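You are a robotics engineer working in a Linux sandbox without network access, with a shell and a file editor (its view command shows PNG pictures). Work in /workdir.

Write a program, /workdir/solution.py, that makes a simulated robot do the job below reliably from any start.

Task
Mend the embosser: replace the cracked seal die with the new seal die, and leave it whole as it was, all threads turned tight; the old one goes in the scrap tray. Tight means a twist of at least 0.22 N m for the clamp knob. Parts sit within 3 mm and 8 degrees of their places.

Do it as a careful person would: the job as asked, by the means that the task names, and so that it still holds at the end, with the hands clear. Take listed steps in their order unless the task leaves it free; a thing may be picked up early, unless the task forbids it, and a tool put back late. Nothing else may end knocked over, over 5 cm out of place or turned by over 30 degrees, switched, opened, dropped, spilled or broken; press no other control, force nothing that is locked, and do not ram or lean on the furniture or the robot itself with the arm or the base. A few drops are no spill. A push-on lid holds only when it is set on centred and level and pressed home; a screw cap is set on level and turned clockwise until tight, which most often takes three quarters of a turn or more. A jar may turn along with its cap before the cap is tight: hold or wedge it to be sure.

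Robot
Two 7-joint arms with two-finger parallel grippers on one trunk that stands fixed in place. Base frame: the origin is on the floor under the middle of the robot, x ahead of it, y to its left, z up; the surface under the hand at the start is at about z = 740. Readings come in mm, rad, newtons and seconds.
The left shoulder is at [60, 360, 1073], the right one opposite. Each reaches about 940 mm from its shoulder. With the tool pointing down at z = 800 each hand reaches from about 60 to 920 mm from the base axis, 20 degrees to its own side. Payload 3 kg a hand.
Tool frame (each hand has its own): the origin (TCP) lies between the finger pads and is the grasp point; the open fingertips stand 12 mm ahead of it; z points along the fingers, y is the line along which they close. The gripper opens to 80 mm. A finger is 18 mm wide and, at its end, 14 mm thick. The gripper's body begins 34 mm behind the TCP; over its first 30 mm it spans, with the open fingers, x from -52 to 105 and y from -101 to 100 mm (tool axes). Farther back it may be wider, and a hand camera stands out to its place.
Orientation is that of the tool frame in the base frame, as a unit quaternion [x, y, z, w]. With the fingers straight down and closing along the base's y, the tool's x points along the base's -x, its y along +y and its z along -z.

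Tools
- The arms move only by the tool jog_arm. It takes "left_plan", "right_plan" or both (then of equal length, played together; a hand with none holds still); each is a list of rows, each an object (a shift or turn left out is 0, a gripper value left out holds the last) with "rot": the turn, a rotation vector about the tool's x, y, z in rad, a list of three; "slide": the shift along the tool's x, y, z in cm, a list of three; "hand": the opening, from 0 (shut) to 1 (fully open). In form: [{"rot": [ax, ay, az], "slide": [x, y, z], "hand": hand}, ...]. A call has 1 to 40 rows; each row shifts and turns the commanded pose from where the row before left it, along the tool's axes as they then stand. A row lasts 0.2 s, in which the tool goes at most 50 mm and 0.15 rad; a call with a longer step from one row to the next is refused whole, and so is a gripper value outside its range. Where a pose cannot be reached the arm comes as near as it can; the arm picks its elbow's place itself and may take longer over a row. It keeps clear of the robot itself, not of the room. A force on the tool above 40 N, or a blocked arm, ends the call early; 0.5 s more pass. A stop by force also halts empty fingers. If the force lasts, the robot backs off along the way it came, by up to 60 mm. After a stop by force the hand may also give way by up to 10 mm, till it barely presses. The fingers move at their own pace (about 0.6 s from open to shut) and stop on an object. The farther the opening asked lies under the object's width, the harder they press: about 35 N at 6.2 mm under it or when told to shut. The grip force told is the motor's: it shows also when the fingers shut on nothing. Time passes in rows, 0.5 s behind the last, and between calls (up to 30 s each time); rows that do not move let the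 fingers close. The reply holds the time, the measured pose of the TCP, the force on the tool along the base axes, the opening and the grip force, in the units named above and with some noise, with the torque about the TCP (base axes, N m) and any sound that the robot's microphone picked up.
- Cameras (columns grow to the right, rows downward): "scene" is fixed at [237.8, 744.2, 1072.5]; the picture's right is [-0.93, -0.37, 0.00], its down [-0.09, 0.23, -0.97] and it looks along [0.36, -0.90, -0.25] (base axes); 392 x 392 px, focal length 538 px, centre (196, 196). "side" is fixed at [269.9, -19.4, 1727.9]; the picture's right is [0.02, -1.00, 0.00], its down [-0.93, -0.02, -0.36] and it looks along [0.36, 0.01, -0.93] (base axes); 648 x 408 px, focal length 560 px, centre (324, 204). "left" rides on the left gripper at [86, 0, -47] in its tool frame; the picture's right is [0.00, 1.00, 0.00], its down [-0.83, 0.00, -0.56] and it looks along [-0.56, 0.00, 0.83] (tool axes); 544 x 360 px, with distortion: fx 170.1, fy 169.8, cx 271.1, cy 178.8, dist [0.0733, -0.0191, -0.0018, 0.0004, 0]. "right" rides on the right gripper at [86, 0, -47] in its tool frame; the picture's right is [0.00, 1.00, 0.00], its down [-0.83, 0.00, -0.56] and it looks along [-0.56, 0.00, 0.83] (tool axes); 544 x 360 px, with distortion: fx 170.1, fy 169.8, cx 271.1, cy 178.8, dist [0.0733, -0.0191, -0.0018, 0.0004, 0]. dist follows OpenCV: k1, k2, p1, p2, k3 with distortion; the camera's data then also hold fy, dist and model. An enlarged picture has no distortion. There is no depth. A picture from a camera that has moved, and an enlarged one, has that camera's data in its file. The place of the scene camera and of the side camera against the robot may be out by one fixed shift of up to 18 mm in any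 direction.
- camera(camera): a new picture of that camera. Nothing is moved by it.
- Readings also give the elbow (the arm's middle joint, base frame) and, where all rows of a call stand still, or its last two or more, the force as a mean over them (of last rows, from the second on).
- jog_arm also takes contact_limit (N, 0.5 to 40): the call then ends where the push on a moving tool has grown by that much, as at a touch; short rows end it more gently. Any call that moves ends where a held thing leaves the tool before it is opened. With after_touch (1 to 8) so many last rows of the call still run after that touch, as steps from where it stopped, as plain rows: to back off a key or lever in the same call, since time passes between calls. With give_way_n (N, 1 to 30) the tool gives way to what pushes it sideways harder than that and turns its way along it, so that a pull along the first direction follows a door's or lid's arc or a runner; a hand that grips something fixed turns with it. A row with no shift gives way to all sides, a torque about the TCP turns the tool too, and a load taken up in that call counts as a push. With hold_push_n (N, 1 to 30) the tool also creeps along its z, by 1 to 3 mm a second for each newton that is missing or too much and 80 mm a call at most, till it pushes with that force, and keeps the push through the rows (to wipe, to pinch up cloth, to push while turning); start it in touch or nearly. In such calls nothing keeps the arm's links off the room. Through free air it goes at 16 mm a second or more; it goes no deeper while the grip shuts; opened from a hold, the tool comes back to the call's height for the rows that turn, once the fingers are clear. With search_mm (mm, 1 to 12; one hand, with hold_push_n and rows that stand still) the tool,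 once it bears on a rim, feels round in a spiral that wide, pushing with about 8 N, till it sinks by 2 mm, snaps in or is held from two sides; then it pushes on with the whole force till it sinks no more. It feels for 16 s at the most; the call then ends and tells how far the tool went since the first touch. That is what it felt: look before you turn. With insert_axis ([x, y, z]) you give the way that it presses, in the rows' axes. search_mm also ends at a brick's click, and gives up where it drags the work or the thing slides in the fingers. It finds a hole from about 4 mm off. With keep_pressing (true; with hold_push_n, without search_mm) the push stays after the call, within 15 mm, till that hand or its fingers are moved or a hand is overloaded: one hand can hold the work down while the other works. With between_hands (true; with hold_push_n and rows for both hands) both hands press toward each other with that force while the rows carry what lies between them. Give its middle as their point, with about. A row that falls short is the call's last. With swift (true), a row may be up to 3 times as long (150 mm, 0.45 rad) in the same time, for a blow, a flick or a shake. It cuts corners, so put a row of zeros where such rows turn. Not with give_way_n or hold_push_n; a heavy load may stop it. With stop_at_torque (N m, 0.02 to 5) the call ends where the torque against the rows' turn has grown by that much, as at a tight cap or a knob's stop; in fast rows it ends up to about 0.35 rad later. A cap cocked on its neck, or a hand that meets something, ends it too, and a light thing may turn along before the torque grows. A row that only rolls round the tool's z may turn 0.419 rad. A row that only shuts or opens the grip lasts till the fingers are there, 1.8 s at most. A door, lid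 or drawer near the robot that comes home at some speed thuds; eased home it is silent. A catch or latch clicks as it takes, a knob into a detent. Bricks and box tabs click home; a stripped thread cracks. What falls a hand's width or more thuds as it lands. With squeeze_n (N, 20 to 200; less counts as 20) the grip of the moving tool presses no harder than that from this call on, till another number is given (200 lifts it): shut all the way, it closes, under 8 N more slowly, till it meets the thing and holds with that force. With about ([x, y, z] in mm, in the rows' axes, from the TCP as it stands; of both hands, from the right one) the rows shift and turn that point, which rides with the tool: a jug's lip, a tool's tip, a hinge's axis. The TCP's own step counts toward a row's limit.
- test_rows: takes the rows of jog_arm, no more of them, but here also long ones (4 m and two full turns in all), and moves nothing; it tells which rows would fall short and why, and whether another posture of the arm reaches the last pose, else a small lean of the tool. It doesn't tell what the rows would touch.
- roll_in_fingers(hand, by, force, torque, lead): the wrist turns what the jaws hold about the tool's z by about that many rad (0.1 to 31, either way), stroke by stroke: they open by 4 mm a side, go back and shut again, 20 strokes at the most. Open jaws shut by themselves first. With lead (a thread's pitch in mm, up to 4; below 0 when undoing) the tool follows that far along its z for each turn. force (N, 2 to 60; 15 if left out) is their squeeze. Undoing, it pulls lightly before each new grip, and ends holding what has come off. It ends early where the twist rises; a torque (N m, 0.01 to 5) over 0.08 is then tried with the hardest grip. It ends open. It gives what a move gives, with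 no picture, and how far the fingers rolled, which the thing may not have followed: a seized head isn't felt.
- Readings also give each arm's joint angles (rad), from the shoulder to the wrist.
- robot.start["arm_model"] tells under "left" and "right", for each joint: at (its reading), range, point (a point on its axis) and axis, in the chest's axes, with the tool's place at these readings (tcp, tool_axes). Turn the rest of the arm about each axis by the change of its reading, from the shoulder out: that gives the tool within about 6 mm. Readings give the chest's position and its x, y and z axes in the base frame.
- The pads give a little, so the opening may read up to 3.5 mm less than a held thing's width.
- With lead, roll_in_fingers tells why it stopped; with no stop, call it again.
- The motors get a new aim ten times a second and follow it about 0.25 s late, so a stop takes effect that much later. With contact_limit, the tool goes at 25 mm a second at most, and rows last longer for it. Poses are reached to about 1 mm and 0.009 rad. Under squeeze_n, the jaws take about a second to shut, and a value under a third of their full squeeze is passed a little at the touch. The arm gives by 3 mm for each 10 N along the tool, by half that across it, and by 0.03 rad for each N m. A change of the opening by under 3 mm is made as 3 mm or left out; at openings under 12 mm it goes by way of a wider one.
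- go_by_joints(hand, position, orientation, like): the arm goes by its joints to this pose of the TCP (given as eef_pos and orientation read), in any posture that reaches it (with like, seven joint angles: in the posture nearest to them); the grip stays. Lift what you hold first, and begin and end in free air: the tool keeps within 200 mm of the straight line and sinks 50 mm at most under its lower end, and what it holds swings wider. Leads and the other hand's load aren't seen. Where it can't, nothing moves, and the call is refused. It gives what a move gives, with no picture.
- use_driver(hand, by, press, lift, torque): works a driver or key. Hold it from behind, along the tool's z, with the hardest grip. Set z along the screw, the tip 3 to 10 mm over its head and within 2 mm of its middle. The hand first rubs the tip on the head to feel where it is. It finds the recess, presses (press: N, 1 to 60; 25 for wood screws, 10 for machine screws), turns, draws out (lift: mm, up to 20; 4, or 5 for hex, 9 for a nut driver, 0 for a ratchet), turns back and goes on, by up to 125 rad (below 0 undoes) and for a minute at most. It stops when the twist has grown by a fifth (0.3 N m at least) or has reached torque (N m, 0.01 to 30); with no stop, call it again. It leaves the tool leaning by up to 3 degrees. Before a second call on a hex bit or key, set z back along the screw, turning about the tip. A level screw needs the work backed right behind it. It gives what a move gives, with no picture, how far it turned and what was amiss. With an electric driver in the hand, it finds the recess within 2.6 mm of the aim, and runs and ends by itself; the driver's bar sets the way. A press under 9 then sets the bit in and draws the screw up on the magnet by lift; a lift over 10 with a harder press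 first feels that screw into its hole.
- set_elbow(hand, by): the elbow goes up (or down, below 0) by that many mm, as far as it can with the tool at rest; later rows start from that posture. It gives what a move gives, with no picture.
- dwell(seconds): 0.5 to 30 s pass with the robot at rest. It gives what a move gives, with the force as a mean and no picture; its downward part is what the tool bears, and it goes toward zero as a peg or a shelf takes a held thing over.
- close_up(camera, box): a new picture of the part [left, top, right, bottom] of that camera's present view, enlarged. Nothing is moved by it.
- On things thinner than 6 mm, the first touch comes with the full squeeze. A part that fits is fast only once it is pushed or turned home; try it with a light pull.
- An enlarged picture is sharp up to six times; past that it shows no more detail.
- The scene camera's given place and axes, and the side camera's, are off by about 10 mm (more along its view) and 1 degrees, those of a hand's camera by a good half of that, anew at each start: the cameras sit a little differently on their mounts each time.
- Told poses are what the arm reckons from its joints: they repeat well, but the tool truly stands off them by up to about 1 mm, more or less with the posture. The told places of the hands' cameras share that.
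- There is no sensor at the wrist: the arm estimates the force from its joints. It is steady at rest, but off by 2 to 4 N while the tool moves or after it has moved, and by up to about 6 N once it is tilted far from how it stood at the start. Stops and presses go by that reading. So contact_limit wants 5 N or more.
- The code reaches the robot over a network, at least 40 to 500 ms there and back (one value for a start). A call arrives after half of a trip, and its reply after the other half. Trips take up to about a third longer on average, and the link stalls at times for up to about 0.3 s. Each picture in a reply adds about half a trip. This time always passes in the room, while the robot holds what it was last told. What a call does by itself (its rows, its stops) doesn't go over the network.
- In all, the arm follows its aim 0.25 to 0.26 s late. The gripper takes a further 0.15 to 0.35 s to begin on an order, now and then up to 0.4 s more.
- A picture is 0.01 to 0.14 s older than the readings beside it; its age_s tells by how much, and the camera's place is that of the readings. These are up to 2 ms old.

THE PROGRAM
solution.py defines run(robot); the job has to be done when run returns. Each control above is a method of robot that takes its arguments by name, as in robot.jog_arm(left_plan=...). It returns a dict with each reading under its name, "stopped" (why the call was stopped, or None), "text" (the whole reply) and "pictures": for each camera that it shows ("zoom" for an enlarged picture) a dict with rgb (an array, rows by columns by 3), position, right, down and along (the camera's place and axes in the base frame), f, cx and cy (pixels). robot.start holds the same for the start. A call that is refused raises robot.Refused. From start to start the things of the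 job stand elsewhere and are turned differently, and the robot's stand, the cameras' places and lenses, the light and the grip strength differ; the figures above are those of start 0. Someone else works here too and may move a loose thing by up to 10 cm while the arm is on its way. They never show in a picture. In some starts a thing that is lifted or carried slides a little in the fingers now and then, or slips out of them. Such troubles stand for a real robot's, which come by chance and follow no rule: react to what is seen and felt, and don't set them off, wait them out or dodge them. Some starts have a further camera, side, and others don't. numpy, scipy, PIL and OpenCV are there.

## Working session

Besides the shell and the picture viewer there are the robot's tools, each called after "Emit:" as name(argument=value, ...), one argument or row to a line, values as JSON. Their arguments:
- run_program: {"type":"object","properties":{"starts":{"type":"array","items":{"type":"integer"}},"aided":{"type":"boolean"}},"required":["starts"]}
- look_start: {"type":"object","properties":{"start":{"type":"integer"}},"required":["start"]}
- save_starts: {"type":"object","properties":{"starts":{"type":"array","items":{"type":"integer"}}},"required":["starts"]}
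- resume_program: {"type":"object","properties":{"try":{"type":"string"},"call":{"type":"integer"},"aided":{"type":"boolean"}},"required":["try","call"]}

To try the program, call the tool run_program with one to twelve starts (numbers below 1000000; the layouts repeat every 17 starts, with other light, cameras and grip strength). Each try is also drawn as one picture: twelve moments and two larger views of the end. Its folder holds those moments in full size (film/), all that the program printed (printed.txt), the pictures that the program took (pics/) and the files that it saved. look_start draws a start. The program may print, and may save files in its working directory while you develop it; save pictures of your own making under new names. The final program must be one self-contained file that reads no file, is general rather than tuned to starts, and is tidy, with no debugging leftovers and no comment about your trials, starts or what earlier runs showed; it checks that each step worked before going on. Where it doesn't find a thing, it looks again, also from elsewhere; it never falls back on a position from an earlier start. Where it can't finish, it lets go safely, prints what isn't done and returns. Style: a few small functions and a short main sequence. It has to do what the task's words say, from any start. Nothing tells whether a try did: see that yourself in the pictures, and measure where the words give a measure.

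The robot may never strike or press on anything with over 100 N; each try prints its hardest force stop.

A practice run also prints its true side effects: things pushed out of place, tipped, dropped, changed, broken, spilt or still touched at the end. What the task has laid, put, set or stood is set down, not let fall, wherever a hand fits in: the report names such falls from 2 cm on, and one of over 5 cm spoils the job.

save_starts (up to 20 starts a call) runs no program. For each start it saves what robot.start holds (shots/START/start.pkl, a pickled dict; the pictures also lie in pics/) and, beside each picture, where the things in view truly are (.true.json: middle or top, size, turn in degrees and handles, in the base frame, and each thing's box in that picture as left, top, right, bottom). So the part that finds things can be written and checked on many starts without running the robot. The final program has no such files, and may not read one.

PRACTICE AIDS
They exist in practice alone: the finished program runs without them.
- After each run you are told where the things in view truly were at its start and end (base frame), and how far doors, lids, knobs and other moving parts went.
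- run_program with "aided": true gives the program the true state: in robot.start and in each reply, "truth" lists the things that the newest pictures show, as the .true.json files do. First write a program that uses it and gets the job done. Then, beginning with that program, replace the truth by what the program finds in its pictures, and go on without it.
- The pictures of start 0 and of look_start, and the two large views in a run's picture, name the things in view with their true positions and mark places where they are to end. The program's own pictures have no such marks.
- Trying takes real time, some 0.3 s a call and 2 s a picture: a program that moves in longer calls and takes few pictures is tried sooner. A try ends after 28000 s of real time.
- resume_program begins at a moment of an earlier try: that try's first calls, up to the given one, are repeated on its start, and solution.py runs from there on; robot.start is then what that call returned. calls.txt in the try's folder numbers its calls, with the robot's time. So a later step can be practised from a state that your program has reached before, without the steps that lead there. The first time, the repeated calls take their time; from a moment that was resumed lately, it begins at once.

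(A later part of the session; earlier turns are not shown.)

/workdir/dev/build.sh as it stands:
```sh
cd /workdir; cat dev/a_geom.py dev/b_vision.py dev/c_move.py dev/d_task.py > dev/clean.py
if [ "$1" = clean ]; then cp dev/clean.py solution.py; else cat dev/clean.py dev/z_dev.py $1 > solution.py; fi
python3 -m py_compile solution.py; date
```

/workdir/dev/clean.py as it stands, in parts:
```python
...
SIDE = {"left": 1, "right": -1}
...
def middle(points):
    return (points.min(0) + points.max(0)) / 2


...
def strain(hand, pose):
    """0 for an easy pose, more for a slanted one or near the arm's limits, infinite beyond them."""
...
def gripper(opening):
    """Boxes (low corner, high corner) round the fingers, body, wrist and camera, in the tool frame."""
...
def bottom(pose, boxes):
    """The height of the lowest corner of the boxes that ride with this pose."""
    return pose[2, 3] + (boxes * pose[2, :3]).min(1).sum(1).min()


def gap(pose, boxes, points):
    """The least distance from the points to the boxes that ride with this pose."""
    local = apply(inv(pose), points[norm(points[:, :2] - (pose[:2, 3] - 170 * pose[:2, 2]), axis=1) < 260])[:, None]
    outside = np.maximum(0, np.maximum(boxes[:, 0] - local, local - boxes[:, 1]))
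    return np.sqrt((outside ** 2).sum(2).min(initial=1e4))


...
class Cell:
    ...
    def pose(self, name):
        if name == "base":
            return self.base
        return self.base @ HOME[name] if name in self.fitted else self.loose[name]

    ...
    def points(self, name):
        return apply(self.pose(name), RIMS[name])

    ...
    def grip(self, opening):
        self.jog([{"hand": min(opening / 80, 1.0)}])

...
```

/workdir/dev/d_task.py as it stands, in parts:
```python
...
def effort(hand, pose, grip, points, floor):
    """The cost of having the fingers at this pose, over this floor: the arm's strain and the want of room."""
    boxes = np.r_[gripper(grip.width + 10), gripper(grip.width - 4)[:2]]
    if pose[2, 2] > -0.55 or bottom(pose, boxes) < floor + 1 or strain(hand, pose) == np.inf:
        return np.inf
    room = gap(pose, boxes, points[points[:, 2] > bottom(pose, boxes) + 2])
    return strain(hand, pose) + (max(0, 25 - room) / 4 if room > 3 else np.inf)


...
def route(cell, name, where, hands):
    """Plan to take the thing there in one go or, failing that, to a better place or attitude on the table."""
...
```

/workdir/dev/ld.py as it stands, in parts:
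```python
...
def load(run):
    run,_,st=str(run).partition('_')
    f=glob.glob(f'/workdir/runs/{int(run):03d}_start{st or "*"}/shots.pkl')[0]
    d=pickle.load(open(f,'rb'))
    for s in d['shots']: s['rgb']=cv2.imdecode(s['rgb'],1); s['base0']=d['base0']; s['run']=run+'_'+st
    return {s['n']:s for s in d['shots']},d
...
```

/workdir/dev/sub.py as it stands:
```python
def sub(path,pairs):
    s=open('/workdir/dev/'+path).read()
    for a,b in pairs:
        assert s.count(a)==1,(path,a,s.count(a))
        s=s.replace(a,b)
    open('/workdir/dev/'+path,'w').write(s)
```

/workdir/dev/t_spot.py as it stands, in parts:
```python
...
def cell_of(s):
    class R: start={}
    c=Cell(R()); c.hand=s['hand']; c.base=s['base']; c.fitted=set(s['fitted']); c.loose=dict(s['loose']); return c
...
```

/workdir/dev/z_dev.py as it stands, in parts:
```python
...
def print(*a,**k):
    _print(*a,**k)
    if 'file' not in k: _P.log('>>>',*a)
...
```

```bash
cd /workdir && sed -n 36,75p runs/031_start15/log.txt | cut -c1-230; cat dev/t_plan2.py
```

```text
26 jog_ t229 r 1  [530.4, 56.2, 847.8] yaw 43 F [-1.6, 0.3, -0.3] Mz -0.01 op 48.8 0.0 q 0.5 0.5 0.3 0.1  ['heard: thud']
!!!!! TEST DROP knob table t 0.83 [531.  57. 829.] lean 4
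27 jog_ t230 r 1  [529.6, 57.1, 868.8] yaw 43 F [-0.3, 1.3, -0.1] Mz 0.0 op 48.8 0.1 q 0.5 0.5 0.3 0.1  
>>> Trying again: test drop of the knob on the way to the table
28 jog_ t231 r 1  [529.6, 57.2, 868.8] yaw 43 F [-0.4, 1.6, 0.0] Mz -0.01 op 48.8 0.0 q 0.5 0.5 0.3 0.1  
29 jog_ t233 r 2  [530.0, 57.5, 899.7] yaw 43 F [-0.3, 0.4, 0.0] Mz -0.11 op 48.8 0.1 q 0.5 0.5 0.3 0.1  
30 jog_ t234 r 1  [548.7, 73.4, 915.6] yaw 43 F [-1.7, 1.2, 1.5] Mz 0.06 op 48.8 0.0 q 0.5 0.5 0.3 0.1  
31 camera right < locate pick
   spot knob 35 [0.87] knob at [645.4 129.1 757.3] ypr [-45. -90.   0.] MID [635.3 139.2 757.3] lean 90 TRUE [639.0, 136.0, 758.0] yaw -149.0 tilt 90 (n31) 4.4s
32 jog_ t241 r 3  [633.2, 136.8, 924.6] yaw 43 F [0.6, 1.2, 1.7] Mz 0.1 op 48.8 0.1 q 0.6 0.8 0.2 0.1  
33 camera right < locate pick
   spot knob 35 [0.84] knob at [650.3 131.7 757.3] ypr [-45. -90.   0.] MID [640.2 141.8 757.3] lean 90 TRUE [639.0, 136.0, 758.0] yaw -149.0 tilt 90 (n33) 3.7s
34 jog_ t248 r 10  [610.6, 159.2, 857.6] yaw -30 F [-1.0, 0.7, 2.0] Mz 0.13 op 48.8 0.1 q 0.7 0.9 0.0 1.3  
35 close_up right < examine g
36 jog_ t254 r 16  [642.5, 107.8, 857.7] yaw 93 F [-2.0, 0.3, 0.4] Mz 0.14 op 48.8 0.0 q 0.4 0.9 0.4 -0.8  
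37 close_up right < examine g
38 jog_ t259 r 15  [643.3, 143.9, 857.7] yaw -151 F [-2.1, 1.2, 0.4] Mz 0.07 op 48.8 0.1 q 0.3 1.1 0.7 -2.7  
39 close_up right < examine g
   examine True [0.82, 0.82, 0.82, 0.82, 0.81, 0.81, 0.44, 0.44, 'of 35'] knob at [644.8 125.7 757. ] ypr [-139.6   89.6   99.5] MID [636.6 137.2 757. ] lean 90 TRUE [639.0, 136.0, 758.0] yaw -149.0 tilt 90 (n39) 3.0s
   route knob table -> table right grip w35 grasp yaw -0 lean 105 goal [ 548. -250.  757.] yaw 0 lean 90 0.3s
   route knob table -> table right grip w35 grasp yaw -0 lean 105 goal [ 548. -250.  757.] yaw 0 lean 90 0.2s
40 jog_ t264 r 1  [643.7, 144.0, 857.9] yaw -151 F [-1.3, -0.1, -0.3] Mz 0.01 op 45.5 0.0 q 0.3 1.1 0.7 -2.7  
41 jog_ t268 r 13  [641.4, 130.9, 809.2] yaw 121 F [-1.4, 0.6, -0.2] Mz 0.13 op 45.5 0.0 q 0.3 1.1 0.6 -1.4  
42 jog_ t269 r 1  [642.2, 131.5, 795.2] yaw 121 F [-2.1, 1.1, -0.1] Mz 0.01 op 45.5 0.0 q 0.3 1.1 0.6 -1.4  
43 close_up right < measure g
   measure True [0.63] knob at [644.6 125.6 757. ] ypr [-139.6   89.6   99.5] MID [636.3 137.1 757. ] lean 90 TRUE [639.0, 136.0, 758.0] yaw -149.0 tilt 90 (n43) 0.1s
44 jog_ t271 r 1  [639.9, 134.2, 780.3] yaw 121 F [-1.0, 2.1, 0.6] Mz 0.12 op 45.5 0.1 q 0.3 1.2 0.6 -1.4  
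45 jog_ t274 r 8 {'contact_limit': 7} [637.6, 138.4, 760.6] yaw 121 F [-0.8, 0.8, 0.2] Mz 0.15 op 45.5 0.0 q 0.3 1.2 0.5 -1.4  
46 jog_ t276 r 1  [637.6, 138.4, 760.6] yaw 121 F [-0.8, 0.9, 0.3] Mz 0.18 op 34.6 34.5 q 0.3 1.2 0.5 -1.4  
47 jog_ t278 r 4  [637.5, 138.3, 779.7] yaw 121 F [-2.3, 0.6, 1.2] Mz -0.08 op 35.3 0.0 q 0.3 1.2 0.6 -1.4  
   route knob table -> table right grip w35 grasp yaw -0 lean 105 goal [ 548. -250.  757.] yaw 0 lean 90 0.1s
48 jog_ t280 r 6  [639.5, 138.8, 791.3] yaw 121 F [-1.5, 0.1, 0.3] Mz 0.09 op 0.0 26.6 q 0.3 1.1 0.6 -1.4 stopped in row 1 (right hand): the held thing left the tool 
>>> Trying again: the knob slipped out of the fingers
49 jog_ t281 r 1  [639.7, 138.8, 791.8] yaw 121 F [-1.3, 1.2, 0.7] Mz 0.12 op 45.9 0.0 q 0.3 1.1 0.6 -1.4  
50 jog_ t284 r 6  [639.3, 138.5, 899.6] yaw 121 F [0.5, 1.2, 0.0] Mz 0.15 op 45.9 0.1 q 0.3 1.0 0.6 -1.3  
51 jog_ t286 r 6  [616.1, 150.4, 924.3] yaw 151 F [-0.8, 0.9, 1.2] Mz 0.12 op 45.9 0.1 q 0.4 0.9 0.6 -1.7  
52 camera right < locate pick
   spot knob 35 [0.88] knob at [628.2 141.7 757.3] ypr [-105.  -90.    0.] MID [632.3 153.8 757.3] lean 90 TRUE [631.0, 151.0, 758.0] yaw 163.0 tilt 90 (n52) 4.7s
53 jog_ t294 r 8  [609.9, 139.6, 857.6] yaw -147 F [0.3, -0.7, 0.5] Mz 0.12 op 45.9 0.0 q 0.3 1.0 0.7 -2.7  
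54 close_up right < examine g
import sys; sys.path.insert(0,'/workdir/dev')
from t_plan import *
rng=np.random.default_rng(int(sys.argv[1]))
for name in sys.argv[2].split(','):
  for r,(rank,att) in enumerate(RESTS[name]):
    if r==0: continue
    for trial in range(int(sys.argv[3])):
        st=int(rng.integers(17)); c=setup(st); c.fitted={'old die'} if name!='new die' else set()
        if name=='knob': c.fitted={'old die','head'}
        if name=='old die': c.fitted=set()
        while True:
            xy=c.base[:2,3]+rng.uniform(-200,200,2)*[0.8,1]-[60,0]; yaw=rng.uniform(-3.14,3.14)
            p=frame(*xy,0,yaw)@standing(name,att); c.loose[name]=p
            o=c.obstacles(without=name); P=c.points(name)
            if norm(o[:,None,:2]-P[None,::5,:2],axis=2).min()>25 and xy[0]>430: break
        c.bare|=(norm(MAP[...,:2]-xy,axis=2)<170)&(MAP[...,0]<850)
        out=[]; t0=time.time()
        try: ok=do(c,name,{'old die':'tray'}.get(name,'embosser'),out)
        except Mishap as m: out.append('!!'+str(m)); ok=False
        print('OK ' if ok else 'BAD',name,r,st,np.round(xy),'%.0f'%np.degrees(yaw),len(out),' | '.join(out),flush=True)
```

```bash
cd /workdir && sed -n 75,135p runs/031_start15/log.txt | cut -c1-210
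```

```text
54 close_up right < examine g
55 jog_ t299 r 16  [632.7, 119.2, 857.2] yaw 91 F [-1.2, -0.1, 1.3] Mz 0.04 op 45.9 0.0 q 0.4 0.9 0.4 -0.7  
56 close_up right < examine g
57 jog_ t304 r 16  [603.6, 172.0, 856.5] yaw -31 F [-1.4, 0.3, 1.0] Mz 0.17 op 45.9 0.0 q 0.8 0.9 0.0 1.3  
58 close_up right < examine g
   examine True [0.79, 0.79, 0.79, 0.79, 0.79, 0.78, 0.78, 0.78, 'of 35'] knob at [627.2 139.9 756.5] ypr [118.3  86.6  44.9] MID [631.8 152.1 757.2] lean 88 TRUE [631.0, 151.0, 758.0] yaw 163.0 tilt 90 (n58) 2
   route knob table -> table left grip w37 grasp yaw 174 lean 88 goal [440.   8. 757.] yaw 90 lean 90 0.4s
59 jog_ t310 r 6  [602.9, 171.6, 970.0] yaw -31 F [-0.2, 1.7, 0.0] Mz 0.06 op 45.9 0.0 q 0.8 0.8 0.0 1.3  
60 jog_ t315 r 17  [558.9, -499.6, 980.9] yaw -0 F [-2.0, -0.3, 2.2] Mz 0.07 op 45.9 0.1 q 0.1 0.0 -0.3 -0.3  
61 jog_ t318 l 13  [659.8, -2.9, 899.5] yaw 57 F [-0.8, 1.0, -0.7] Mz 0.07 op 79.9 0.2 q 0.5 0.7 0.1 1.6  
62 camera left < calibrate g
63 close_up left < calibrate g
64 jog_ t323 l 8  [625.0, -49.4, 901.1] yaw -0 F [0.0, 1.6, 0.1] Mz 0.07 op 79.9 0.0 q 0.4 0.7 0.3 0.7  
65 close_up left < calibrate g
66 jog_ t327 l 11  [634.8, -74.0, 899.1] yaw -80 F [-1.4, 1.8, 0.9] Mz 0.01 op 79.9 0.2 q 0.3 0.8 0.5 -0.5  
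67 close_up left < calibrate g
68 jog_ t331 l 11  [662.1, -41.9, 899.7] yaw -166 F [-2.0, -0.2, 0.0] Mz 0.03 op 79.9 0.1 q 0.1 0.9 0.7 -2.0  
69 close_up left < calibrate g
   spot new die 0 [0.17, 0.17, 0.18, 0.75, 0]  0.0s
   spot tray 7 [0.75] tray at [624.6 233.6 740. ] ypr [0. 0. 0.] ERR [-0.4  0.6  0. ] 0.0 0.1s
   calibrate left [] base at [629.8 -49.8 740. ] ypr [-0.1 -0.  -0. ] ERR [-0.2  0.2 -0. ] -0.1 [-3.3  2.7  4.7] [ 0.81 -0.14  0.21] 1.1s
   route knob table -> table left grip w31 grasp yaw -11 lean 88 goal [428.  20. 757.] yaw -0 lean 90 0.3s
70 jog_ t334 l 1  [662.2, -41.9, 900.0] yaw -166 F [-1.9, -0.1, 0.1] Mz 0.04 op 41.9 0.1 q 0.1 0.9 0.7 -2.0  
71 jog_ t340 l 21  [632.4, 152.1, 809.7] yaw 0 F [0.3, -2.1, 1.3] Mz 0.28 op 41.9 0.1 q 0.2 0.6 0.2 0.5  
72 jog_ t341 l 1  [630.9, 152.2, 791.9] yaw 0 F [0.3, -0.2, 0.5] Mz 0.13 op 41.9 0.0 q 0.2 0.6 0.2 0.5  
73 close_up left < measure g
   measure True [0.87] knob at [627.9 139.8 756.5] ypr [118.5  86.6  44.9] MID [632.4 152.  757.2] lean 88 TRUE [631.0, 151.0, 758.0] yaw 163.0 tilt 90 (n73) 0.1s
74 jog_ t343 l 1  [633.1, 151.6, 779.8] yaw -0 F [-0.9, -0.3, 0.2] Mz 0.09 op 41.9 0.1 q 0.2 0.7 0.2 0.5  
75 jog_ t346 l 8 {'contact_limit': 7} [631.5, 152.4, 756.6] yaw 0 F [-0.6, 0.1, 0.3] Mz -0.09 op 41.9 0.1 q 0.2 0.7 0.1 0.5  
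76 jog_ t352 l 1  [631.5, 152.6, 756.6] yaw 0 F [-0.5, 0.0, 0.0] Mz -0.06 op 27.1 34.2 q 0.2 0.7 0.1 0.5  
77 jog_ t353 l 4  [631.8, 152.4, 776.6] yaw 0 F [-0.2, 0.4, -3.4] Mz -0.01 op 27.1 33.9 q 0.2 0.7 0.2 0.5  
   route knob table -> table left grip w27 grasp yaw -10 lean 88 goal [500.  68. 757.] yaw 90 lean 90 0.1s
78 jog_ t355 l 2  [632.2, 152.2, 809.5] yaw 0 F [0.4, -0.3, -3.4] Mz 0.03 op 27.1 34.1 q 0.2 0.6 0.2 0.5  
79 jog_ t357 l 7  [500.4, 81.6, 810.5] yaw 17 F [0.0, 1.3, -1.8] Mz -0.01 op 27.1 34.3 q 0.4 0.4 0.2 0.9  
80 jog_ t359 l 2  [499.1, 81.1, 777.5] yaw 16 F [-0.5, 0.3, -0.7] Mz 0.18 op 27.1 34.2 q 0.4 0.5 0.1 1.0  
81 close_up left < inspect_load inspect_load
   load [0.77, 0.25, 0.73] EXPECT knob at [499.2  67.8 777.9] ypr [ 46.2  89.8 -43.5] MID [499.3  79.7 778. ] lean 90 TRUE [498.0, 79.0, 778.0] yaw -156.0 tilt 93 (n81) 
        FIT knob at [502.4  67.9 777. ] ypr [ -29.8   89.8 -132.1] MID [499.   80.1 777. ] lean 90 TRUE [498.0, 79.0, 778.0] yaw -156.0 tilt 93 (n81)
82 jog_ t361 l 2  [500.3, 81.5, 763.9] yaw 4 F [-2.2, -0.6, 2.2] Mz 0.13 op 27.1 33.7 q 0.4 0.5 0.2 0.8  
83 jog_ t363 l 3 {'contact_limit': 6} [499.8, 82.0, 758.6] yaw 4 F [-0.4, -1.6, 4.9] Mz 0.11 op 27.1 34.1 q 0.4 0.5 0.1 0.8  
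84 jog_ t365 l 1  [499.9, 82.3, 758.4] yaw 4 F [-0.3, -1.2, 0.6] Mz 0.09 op 38.0 0.1 q 0.4 0.5 0.1 0.8  
85 jog_ t367 l 5  [498.6, 83.4, 817.1] yaw 4 F [-2.0, 0.7, -1.1] Mz 0.01 op 38.0 0.0 q 0.3 0.4 0.2 0.7  
86 jog_ t368 l 3  [526.3, 82.5, 925.2] yaw 4 F [-0.9, 1.6, 0.5] Mz 0.06 op 38.0 0.0 q 0.3 0.2 0.3 0.7  
87 camera left < locate pick
   spot knob 0 [0.68]  5.3s
88 jog_ t376 l 5  [525.9, 81.7, 1019.6] yaw 4 F [-0.7, 1.6, -2.2] Mz 0.05 op 38.0 0.1 q 0.3 0.0 0.3 0.6  
89 jog_ t378 l 2  [600.6, 99.9, 1031.0] yaw -0 F [-1.0, -0.1, -0.3] Mz -0.03 op 38.0 0.0 q 0.2 0.3 0.2 0.4  
90 camera left < search locate
   spot knob 0 [0.63]  4.4s
91 jog_ t385 l 4  [538.8, 220.2, 1028.9] yaw 17 F [0.0, -0.5, -1.0] Mz 0.02 op 38.0 0.0 q 0.1 -0.0 0.1 0.5  
92 camera left < search locate
   spot knob 0 [0.71]  7.5s
93 jog_ t397 l 11  [640.7, 250.1, 1030.0] yaw -69 F [-1.0, 2.4, 0.4] Mz 0.2 op 38.0 0.0 q 0.1 0.2 0.2 -0.9  
94 camera left < search locate
   spot knob 0 [0.64]  4.2s
95 jog_ t405 l 13  [600.0, -80.4, 1030.3] yaw 35 F [-0.3, 0.8, 0.3] Mz 0.0 op 38.0 0.0 q 0.5 0.5 0.2 1.2  
96 camera left < search locate
   spot knob 0 [0.63]  4.5s
97 jog_ t415 l 15  [561.9, 500.1, 978.1] yaw -0 F [0.4, -1.9, 1.0] Mz -0.14 op 38.0 0.0 q -0.1 0.0 -0.2 -0.3  
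98 jog_ t416 r 2  [559.3, -499.5, 1019.9] yaw 0 F [0.5, -0.3, 0.2] Mz 0.16 op 45.9 0.2 q 0.1 -0.0 -0.3 -0.3  
99 jog_ t419 r 11  [600.0, -99.7, 1029.3] yaw -0 F [-0.9, -0.5, 1.6] Mz -0.08 op 45.9 0.1 q 0.4 0.3 0.0 0.4  
```

```bash
cd /workdir && grep -n "def effort" -A9 dev/d_task.py && python3 - <<'E'
import sys; sys.path.insert(0,'dev')
from sub import sub
sub('d_task.py',[('''    boxes = np.r_[gripper(grip.width + 10), gripper(grip.width - 4)[:2]]
''','''    boxes = gripper(grip.width + 10)
'''),
('''    room = gap(pose, boxes, points[points[:, 2] > bottom(pose, boxes) + 2])
    return strain(hand, pose) + (max(0, 25 - room) / 4 if room > 3 else np.inf)
''','''    points = points[points[:, 2] > bottom(pose, boxes) + 2]
    room = gap(pose, boxes, points)
    if room < 3 or gap(pose, gripper(grip.width - 6)[:4], points) < 2:
        return np.inf
    return strain(hand, pose) + max(0, 25 - room) / 4
''')])
E
bash dev/build.sh; python3 dev/t_plan.py | cut -c1-200
cat > /tmp/t.py <<'E'
import sys; sys.path.insert(0,'/workdir/dev')
from t_spot import *
S,d=load('31_15')
s=S[73]; c=cell_of(s); c.bare=d['bare']; c.hand='left'
print(c.loose['tray'][:3,3], middle(c.points('knob')))
try:
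    r=route(c,'knob','table',SIDE); print(r[:3], (c.pose('knob')@r[3]).round(2))
except Mishap as m: print(m)
E
python3 /tmp/t.py
```

```text
227:def effort(hand, pose, grip, points, floor):
228-    """The cost of having the fingers at this pose, over this floor: the arm's strain and the want of room."""
229-    boxes = np.r_[gripper(grip.width + 10), gripper(grip.width - 4)[:2]]
230-    if pose[2, 2] > -0.55 or bottom(pose, boxes) < floor + 1 or strain(hand, pose) == np.inf:
231-        return np.inf
232-    room = gap(pose, boxes, points[points[:, 2] > bottom(pose, boxes) + 2])
233-    return strain(hand, pose) + (max(0, 25 - room) / 4 if room > 3 else np.inf)
234-
235-
236-def plan(cell, name, where, hands, least):
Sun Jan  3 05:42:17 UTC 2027
0 [630. -50.] k>ta R(500,80)[2/0] h>ta R(591,-340)[2/0] o>tr L(625,230)[2/2] n>em L(590,-50)[0/2] h>em R(630,-50)[0/2] k>em R(670,-50)[0/0] 1s
1 [680. -50.] k>ta R(560,80)[2/0] h>ta R(561,-220)[2/0] o>tr L(675,230)[2/2] n>ta R(467,-10)[8/1] slant 8/8 g0 lean 0 n>em R(640,-50)[1/1] h>em R(680,-50)[0/2] k>em R(720,-50)[0/0] 1s
2 [730.   0.] k>ta R(560,50)[5/0] h>ta R(531,-100)[3/0] o>tr L(725,280)[2/2] n>em L(690,0)[0/2] h>em L(730,0)[0/3] k>em L(770,0)[0/3] 1s
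3 [680.   0.] k>ta R(560,-130)[2/0] h>ta R(501,199)[2/0] o>tr L(675,280)[2/2] n>em R(640,0)[0/1] h>em R(680,0)[0/2] k>em R(720,0)[0/0] 1s
4 [ 630. -150.] k>ta R(500,-10)[2/0] h>ta R(441,109)[2/0] o>tr R(625,130)[2/2] n>em R(590,-150)[1/2] h>em R(630,-150)[0/2] k>em R(670,-150)[0/0] 1s
5 [680. -50.] k>ta R(560,80)[2/0] h>ta R(471,-40)[2/0] o>tr L(675,230)[2/2] n>em L(640,-50)[1/2] h>em L(680,-50)[0/2] k>em R(720,-50)[0/0] 1s
6 [730. -50.] k>ta R(560,-100)[3/0] h>ta R(531,49)[2/0] o>tr L(725,230)[2/2] n>em R(690,-50)[0/2] h>em R(730,-50)[0/2] k>em R(770,-50)[0/1] 1s
7 [730. -50.] k>ta R(560,-100)[3/0] h>ta R(531,49)[2/0] o>tr L(725,230)[2/2] n>em R(690,-50)[0/2] h>em R(730,-50)[0/2] k>em R(770,-50)[0/1] 1s
8 [580. -50.] k>ta R(650,80)[2/0] h>ta R(561,-310)[2/0] o>tr L(575,230)[2/2] n>em R(540,-50)[1/2] h>em R(580,-50)[0/2] k>em R(620,-50)[0/0] 2s
9 [ 730. -100.] k>ta R(590,20)[2/0] h>ta R(501,-100)[2/0] o>tr L(725,180)[4/2] n>em R(690,-100)[1/2] h>em R(730,-100)[0/2] k>em R(770,-100)[0/0] 1s
10 [ 730. -150.] k>ta R(620,-10)[2/0] h>ta R(471,-40)[2/0] o>ta R(557,110)[2/0] o>tr L(725,130)[0/2] n>em R(690,-150)[3/1] h>em R(730,-150)[0/2] k>em R(770,-150)[0/0] 2s
11 [ 730. -100.] k>ta R(590,20)[2/0] h>ta R(501,-100)[2/0] o>tr L(725,180)[4/2] n>em L(690,-100)[1/4] h>em R(730,-100)[0/2] k>em R(770,-100)[0/0] 1s
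12 [ 580. -150.] k>ta R(680,-10)[2/0] h>ta R(531,-340)[2/0] o>tr R(575,130)[2/2] n>em R(540,-150)[0/2] h>em R(580,-150)[0/2] k>em R(620,-150)[0/0] 1s
13 [680. -50.] k>ta R(560,80)[2/0] h>ta R(471,-40)[2/0] o>tr L(675,230)[2/2] n>em R(640,-50)[0/2] h>em R(680,-50)[0/2] k>em R(720,-50)[0/0] 1s
14 [630.   0.] k>ta R(530,140)[2/0] h>ta R(651,-190)[2/0] o>tr L(625,280)[2/2] n>em L(590,0)[0/2] h>em R(630,0)[0/2] k>em R(670,0)[0/0] 1s
15 [630. -50.] k>ta R(500,80)[2/0] h>ta R(531,-220)[2/0] o>tr L(625,230)[2/2] n>em R(590,-50)[0/2] h>em R(630,-50)[0/2] k>em R(670,-50)[0/0] 1s
16 [630.  50.] k>ta R(440,-10)[2/0] h>ta R(561,-220)[2/0] o>tr L(625,330)[2/2] n>em L(590,50)[0/2] h>em R(630,50)[0/2] k>em R(670,50)[0/0] 1s
[624.60750787 233.58623567 740.        ] [631.76123346 152.09963424 757.19296386]
('table', 'left', Grip(width=np.float64(37.11606719911356), centre=None, back=0, yaws=(), roll=0)) [[  0.     1.     0.   631.76]
 [  1.    -0.     0.   152.1 ]
 [  0.    -0.    -1.   757.19]
 [  0.     0.     0.     1.  ]]
```

Emit:
run_program(
  starts=[16,29,30,31,32,33,34,35,36,37,38,39],
  aided=true,
)

```text
start 16: the program ran to its end; ended at 651 s after 168 calls; force stops 0; side effects: none; picture: runs/032_start16/film.png
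truly, at the start (base frame, mm): seal die middle [546.0, -77.0, 748.0], turned 130.0 degrees; embosser head middle [630.0, 50.0, 806.0], turned -90.0 degrees; clamp knob middle [670.0, 50.0, 842.0], turned -90.0 degrees; cracked seal die middle [592.0, 50.0, 768.0], turned -90.0 degrees; scrap tray top [625.0, 330.0, 744.0], turned -90.0 degrees; embosser plunger middle [590.0, 50.0, 815.0], slid to -0.0 (shut 0.0, open 4.0); scrap tray middle [625.0, 330.0, 754.0], turned -90.0 degrees
truly, at the end (base frame, mm): seal die middle [593.0, 50.0, 768.0], turned -89.0 degrees; embosser head middle [630.0, 50.0, 806.0], turned -90.0 degrees; clamp knob middle [670.0, 50.0, 842.0], turned 79.0 degrees; scrap tray top [625.0, 330.0, 744.0], turned -90.0 degrees; scrap tray middle [625.0, 330.0, 754.0], turned -90.0 degrees
truly, parts that move: embosser plunger slides from 0 (shut) to 4 (open) mm: -0 at the start, -0 to -0 on the way, -0 at the end
Trying again: the head slipped out of the fingers
The embosser is mended.

start 29: the program ran to its end; ended at 581 s after 141 calls; force stops 0; side effects: none; picture: runs/032_start29/film.png
truly, at the start (base frame, mm): seal die middle [440.0, -74.0, 748.0], turned -60.0 degrees; embosser head middle [580.0, -150.0, 806.0], turned -90.0 degrees; clamp knob middle [620.0, -150.0, 842.0], turned -90.0 degrees; cracked seal die middle [542.0, -150.0, 768.0], turned -90.0 degrees; scrap tray top [575.0, 130.0, 744.0], turned -90.0 degrees; embosser plunger middle [540.0, -150.0, 815.0], slid to -0.0 (shut 0.0, open 4.0); scrap tray middle [575.0, 130.0, 754.0], turned -90.0 degrees; leaflet middle [889.0, -42.0, 873.0], turned -69.0 degrees
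truly, at the end (base frame, mm): seal die middle [543.0, -150.0, 768.0], turned -89.0 degrees; embosser head middle [580.0, -150.0, 806.0], turned -90.0 degrees; clamp knob middle [620.0, -150.0, 842.0], turned -125.0 degrees; cracked seal die middle [573.0, 132.0, 752.0], turned 59.0 degrees; scrap tray top [575.0, 130.0, 744.0], turned -90.0 degrees; embosser plunger middle [540.0, -150.0, 815.0], slid to -0.0 (shut 0.0, open 4.0); scrap tray middle [575.0, 130.0, 754.0], turned -90.0 degrees
truly, parts that move: embosser plunger slides from 0 (shut) to 4 (open) mm: -0 at the start, -0 to -0 on the way, -0 at the end
The embosser is mended.

start 30: the program ran to its end; ended at 559 s after 145 calls; force stops 0; side effects: none; picture: runs/032_start30/film.png
truly, at the start (base frame, mm): seal die middle [722.0, -228.0, 748.0], turned 6.0 degrees; embosser head middle [680.0, -50.0, 806.0], turned -90.0 degrees; clamp knob middle [720.0, -50.0, 842.0], turned -90.0 degrees; cracked seal die middle [642.0, -50.0, 768.0], turned -90.0 degrees; scrap tray top [675.0, 230.0, 744.0], turned -90.0 degrees; embosser plunger middle [640.0, -50.0, 815.0], slid to -0.0 (shut 0.0, open 4.0); scrap tray middle [675.0, 230.0, 754.0], turned -90.0 degrees
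truly, at the end (base frame, mm): seal die middle [643.0, -50.0, 768.0], turned -90.0 degrees; embosser head middle [680.0, -50.0, 806.0], turned -90.0 degrees; clamp knob middle [720.0, -50.0, 842.0], turned -104.0 degrees; cracked seal die middle [678.0, 228.0, 752.0], turned -120.0 degrees; scrap tray top [675.0, 230.0, 744.0], turned -90.0 degrees; scrap tray middle [675.0, 230.0, 754.0], turned -90.0 degrees
truly, parts that move: embosser plunger slides from 0 (shut) to 4 (open) mm: -0 at the start, -0 to -0 on the way, -0 at the end
The embosser is mended.

start 31: the program ran to its end; ended at 983 s after 334 calls; force stops 0; side effects: none; picture: runs/032_start31/film.png
truly, at the start (base frame, mm): seal die middle [517.0, -133.0, 748.0], turned 104.0 degrees; embosser head middle [630.0, 0.0, 806.0], turned -90.0 degrees; clamp knob middle [670.0, 0.0, 842.0], turned -90.0 degrees; cracked seal die middle [592.0, 0.0, 768.0], turned -90.0 degrees; scrap tray top [625.0, 280.0, 744.0], turned -90.0 degrees; embosser plunger middle [590.0, 0.0, 815.0], slid to -0.0 (shut 0.0, open 4.0); scrap tray middle [625.0, 280.0, 754.0], turned -90.0 degrees
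truly, at the end (base frame, mm): seal die middle [593.0, -1.0, 768.0], turned -90.0 degrees; embosser head middle [630.0, 0.0, 806.0], turned -90.0 degrees; clamp knob middle [670.0, 0.0, 842.0], turned -168.0 degrees; cracked seal die middle [629.0, 282.0, 752.0], turned 120.0 degrees; scrap tray top [625.0, 280.0, 744.0], turned -90.0 degrees; scrap tray middle [625.0, 280.0, 754.0], turned -90.0 degrees
truly, parts that move: embosser plunger slides from 0 (shut) to 4 (open) mm: -0 at the start, -0 to -0 on the way, -0 at the end
Trying again: the old die slipped out of the fingers
Trying again: the knob has been moved
Trying again: the knob did not go into its place
Trying again: the knob slipped out of the fingers
Trying again: the knob slipped out of the fingers
The embosser is mended.

start 32: the program ran to its end; ended at 585 s after 149 calls; force stops 0; side effects: none; picture: runs/032_start32/film.png
truly, at the start (base frame, mm): seal die middle [729.0, -302.0, 748.0], turned -66.0 degrees; embosser head middle [630.0, -50.0, 806.0], turned -90.0 degrees; clamp knob middle [670.0, -50.0, 842.0], turned -90.0 degrees; cracked seal die middle [592.0, -50.0, 768.0], turned -90.0 degrees; scrap tray top [625.0, 230.0, 744.0], turned -90.0 degrees; scrap tray middle [625.0, 230.0, 754.0], turned -90.0 degrees; embosser plunger middle [590.0, -50.0, 815.0], slid to -0.0 (shut 0.0, open 4.0); leaflet middle [882.0, 14.0, 873.0], turned -96.0 degrees
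truly, at the end (base frame, mm): seal die middle [592.0, -51.0, 768.0], turned -90.0 degrees; embosser head middle [630.0, -50.0, 806.0], turned -90.0 degrees; clamp knob middle [670.0, -50.0, 842.0], turned -139.0 degrees; cracked seal die middle [629.0, 229.0, 752.0], turned -120.0 degrees; scrap tray top [625.0, 230.0, 744.0], turned -90.0 degrees; scrap tray middle [625.0, 230.0, 754.0], turned -90.0 degrees
truly, parts that move: embosser plunger slides from 0 (shut) to 4 (open) mm: -0 at the start, -0 to -0 on the way, -0 at the end
The embosser is mended.

start 33: the program ran to its end; ended at 567 s after 148 calls; force stops 0; side effects: none; picture: runs/032_start33/film.png
truly, at the start (base frame, mm): seal die middle [546.0, -77.0, 748.0], turned 130.0 degrees; embosser head middle [630.0, 50.0, 806.0], turned -90.0 degrees; clamp knob middle [670.0, 50.0, 842.0], turned -90.0 degrees; cracked seal die middle [592.0, 50.0, 768.0], turned -90.0 degrees; scrap tray top [625.0, 330.0, 744.0], turned -90.0 degrees; embosser plunger middle [590.0, 50.0, 815.0], slid to -0.0 (shut 0.0, open 4.0); scrap tray middle [625.0, 330.0, 754.0], turned -90.0 degrees
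truly, at the end (base frame, mm): seal die middle [593.0, 51.0, 768.0], turned -91.0 degrees; embosser head middle [630.0, 50.0, 806.0], turned -91.0 degrees; clamp knob middle [670.0, 50.0, 842.0], turned 57.0 degrees; cracked seal die middle [623.0, 329.0, 752.0], turned 121.0 degrees; scrap tray top [625.0, 330.0, 744.0], turned -90.0 degrees; scrap tray middle [625.0, 330.0, 754.0], turned -90.0 degrees
truly, parts that move: embosser plunger slides from 0 (shut) to 4 (open) mm: -0 at the start, -0 to -0 on the way, -0 at the end
The embosser is mended.

start 34: the program ran to its end; ended at 564 s after 146 calls; force stops 0; side effects: none; picture: runs/032_start34/film.png
truly, at the start (base frame, mm): seal die middle [587.0, -178.0, 748.0], turned 122.0 degrees; embosser head middle [630.0, -50.0, 806.0], turned -90.0 degrees; clamp knob middle [670.0, -50.0, 842.0], turned -90.0 degrees; cracked seal die middle [592.0, -50.0, 768.0], turned -90.0 degrees; scrap tray top [625.0, 230.0, 744.0], turned -90.0 degrees; scrap tray middle [625.0, 230.0, 754.0], turned -90.0 degrees; embosser plunger middle [590.0, -50.0, 815.0], slid to -0.0 (shut 0.0, open 4.0)
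truly, at the end (base frame, mm): seal die middle [592.0, -49.0, 768.0], turned -90.0 degrees; embosser head middle [630.0, -50.0, 806.0], turned -91.0 degrees; clamp knob middle [670.0, -50.0, 842.0], turned -13.0 degrees; cracked seal die middle [627.0, 231.0, 752.0], turned -60.0 degrees; scrap tray top [625.0, 230.0, 744.0], turned -90.0 degrees; scrap tray middle [625.0, 230.0, 754.0], turned -90.0 degrees
truly, parts that move: embosser plunger slides from 0 (shut) to 4 (open) mm: -0 at the start, -0 to -0 on the way, -0 at the end
The embosser is mended.

start 35: the program ran to its end; ended at 618 s after 172 calls; force stops 0; side effects: none; picture: runs/032_start35/film.png
truly, at the start (base frame, mm): seal die middle [793.0, -17.0, 748.0], turned 139.0 degrees; embosser head middle [680.0, -50.0, 806.0], turned -90.0 degrees; clamp knob middle [720.0, -50.0, 842.0], turned -90.0 degrees; cracked seal die middle [642.0, -50.0, 768.0], turned -90.0 degrees; scrap tray top [675.0, 230.0, 744.0], turned -90.0 degrees; embosser plunger middle [640.0, -50.0, 815.0], slid to -0.0 (shut 0.0, open 4.0); scrap tray middle [675.0, 230.0, 754.0], turned -90.0 degrees
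truly, at the end (base frame, mm): seal die middle [642.0, -50.0, 768.0], turned -90.0 degrees; embosser head middle [680.0, -50.0, 806.0], turned -90.0 degrees; clamp knob middle [720.0, -50.0, 842.0], turned -170.0 degrees; cracked seal die middle [680.0, 230.0, 752.0], turned -60.0 degrees; scrap tray top [675.0, 230.0, 744.0], turned -90.0 degrees; scrap tray middle [675.0, 230.0, 754.0], turned -90.0 degrees
truly, parts that move: embosser plunger slides from 0 (shut) to 4 (open) mm: -0 at the start, -0 to -0 on the way, -0 at the end
The embosser is mended.

start 36: the program ran to its end; ended at 752 s after 222 calls; force stops 0; side effects: none; picture: runs/032_start36/film.png
truly, at the start (base frame, mm): seal die middle [666.0, 124.0, 748.0], turned 116.0 degrees; embosser head middle [730.0, 0.0, 806.0], turned -90.0 degrees; clamp knob middle [770.0, 0.0, 842.0], turned -90.0 degrees; cracked seal die middle [692.0, 0.0, 768.0], turned -90.0 degrees; scrap tray top [725.0, 280.0, 744.0], turned -90.0 degrees; embosser plunger middle [690.0, 0.0, 815.0], slid to -0.0 (shut 0.0, open 4.0); scrap tray middle [725.0, 280.0, 754.0], turned -90.0 degrees; leaflet middle [936.0, -20.0, 873.0], turned -99.0 degrees
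truly, at the end (base frame, mm): seal die middle [692.0, 0.0, 768.0], turned -90.0 degrees; embosser head middle [730.0, 0.0, 806.0], turned -90.0 degrees; clamp knob middle [770.0, 0.0, 842.0], turned 59.0 degrees; cracked seal die middle [728.0, 281.0, 752.0], turned 120.0 degrees; scrap tray top [725.0, 280.0, 744.0], turned -90.0 degrees; scrap tray middle [725.0, 280.0, 754.0], turned -90.0 degrees
truly, parts that move: embosser plunger slides from 0 (shut) to 4 (open) mm: -0 at the start, -0 to -0 on the way, -0 at the end
Trying again: the old die slipped out of the fingers
Trying again: the knob slipped out of the fingers
Trying again: the knob did not go into its place
The embosser is mended.

start 37: the program ran to its end; ended at 556 s after 146 calls; force stops 0; side effects: none; picture: runs/032_start37/film.png
truly, at the start (base frame, mm): seal die middle [613.0, 100.0, 748.0], turned -98.0 degrees; embosser head middle [680.0, 0.0, 806.0], turned -90.0 degrees; clamp knob middle [720.0, 0.0, 842.0], turned -90.0 degrees; cracked seal die middle [642.0, 0.0, 768.0], turned -90.0 degrees; scrap tray top [675.0, 280.0, 744.0], turned -90.0 degrees; scrap tray middle [675.0, 280.0, 754.0], turned -90.0 degrees; embosser plunger middle [640.0, 0.0, 815.0], slid to -0.0 (shut 0.0, open 4.0)
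truly, at the end (base frame, mm): seal die middle [643.0, 0.0, 768.0], turned -90.0 degrees; embosser head middle [680.0, 0.0, 806.0], turned -90.0 degrees; clamp knob middle [720.0, 0.0, 842.0], turned -78.0 degrees; cracked seal die middle [677.0, 281.0, 752.0], turned -60.0 degrees; scrap tray top [675.0, 280.0, 744.0], turned -90.0 degrees; scrap tray middle [675.0, 280.0, 754.0], turned -90.0 degrees
truly, parts that move: embosser plunger slides from 0 (shut) to 4 (open) mm: -0 at the start, -0 to -0 on the way, -0 at the end
The embosser is mended.

start 38: the program ran to its end; ended at 574 s after 137 calls; force stops 0; side effects: none; picture: runs/032_start38/film.png
truly, at the start (base frame, mm): seal die middle [690.0, -242.0, 748.0], turned 44.0 degrees; embosser head middle [630.0, -150.0, 806.0], turned -90.0 degrees; clamp knob middle [670.0, -150.0, 842.0], turned -90.0 degrees; cracked seal die middle [592.0, -150.0, 768.0], turned -90.0 degrees; scrap tray top [625.0, 130.0, 744.0], turned -90.0 degrees; embosser plunger middle [590.0, -150.0, 815.0], slid to -0.0 (shut 0.0, open 4.0); scrap tray middle [625.0, 130.0, 754.0], turned -90.0 degrees; leaflet middle [906.0, -220.0, 873.0], turned -92.0 degrees
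truly, at the end (base frame, mm): seal die middle [593.0, -149.0, 768.0], turned -91.0 degrees; embosser head middle [630.0, -150.0, 806.0], turned -90.0 degrees; clamp knob middle [670.0, -150.0, 842.0], turned -77.0 degrees; cracked seal die middle [623.0, 131.0, 752.0], turned 60.0 degrees; scrap tray top [625.0, 130.0, 744.0], turned -90.0 degrees; embosser plunger middle [590.0, -150.0, 815.0], slid to -0.0 (shut 0.0, open 4.0); scrap tray middle [625.0, 130.0, 754.0], turned -90.0 degrees
truly, parts that move: embosser plunger slides from 0 (shut) to 4 (open) mm: -0 at the start, -0 to -0 on the way, -0 at the end
The embosser is mended.

start 39: the program ran to its end; ended at 602 s after 150 calls; force stops 0; side effects: none; picture: runs/032_start39/film.png
truly, at the start (base frame, mm): seal die middle [669.0, 90.0, 748.0], turned -71.0 degrees; embosser head middle [680.0, -50.0, 806.0], turned -90.0 degrees; clamp knob middle [720.0, -50.0, 842.0], turned -90.0 degrees; cracked seal die middle [642.0, -50.0, 768.0], turned -90.0 degrees; scrap tray top [675.0, 230.0, 744.0], turned -90.0 degrees; embosser plunger middle [640.0, -50.0, 815.0], slid to -0.0 (shut 0.0, open 4.0); scrap tray middle [675.0, 230.0, 754.0], turned -90.0 degrees
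truly, at the end (base frame, mm): seal die middle [642.0, -50.0, 768.0], turned -90.0 degrees; embosser head middle [680.0, -50.0, 806.0], turned -90.0 degrees; clamp knob middle [720.0, -50.0, 842.0], turned 13.0 degrees; cracked seal die middle [674.0, 229.0, 752.0], turned 121.0 degrees; scrap tray top [675.0, 230.0, 744.0], turned -90.0 degrees; scrap tray middle [675.0, 230.0, 754.0], turned -90.0 degrees
truly, parts that move: embosser plunger slides from 0 (shut) to 4 (open) mm: -0 at the start, -0 to -0 on the way, -0 at the end
The embosser is mended.
```

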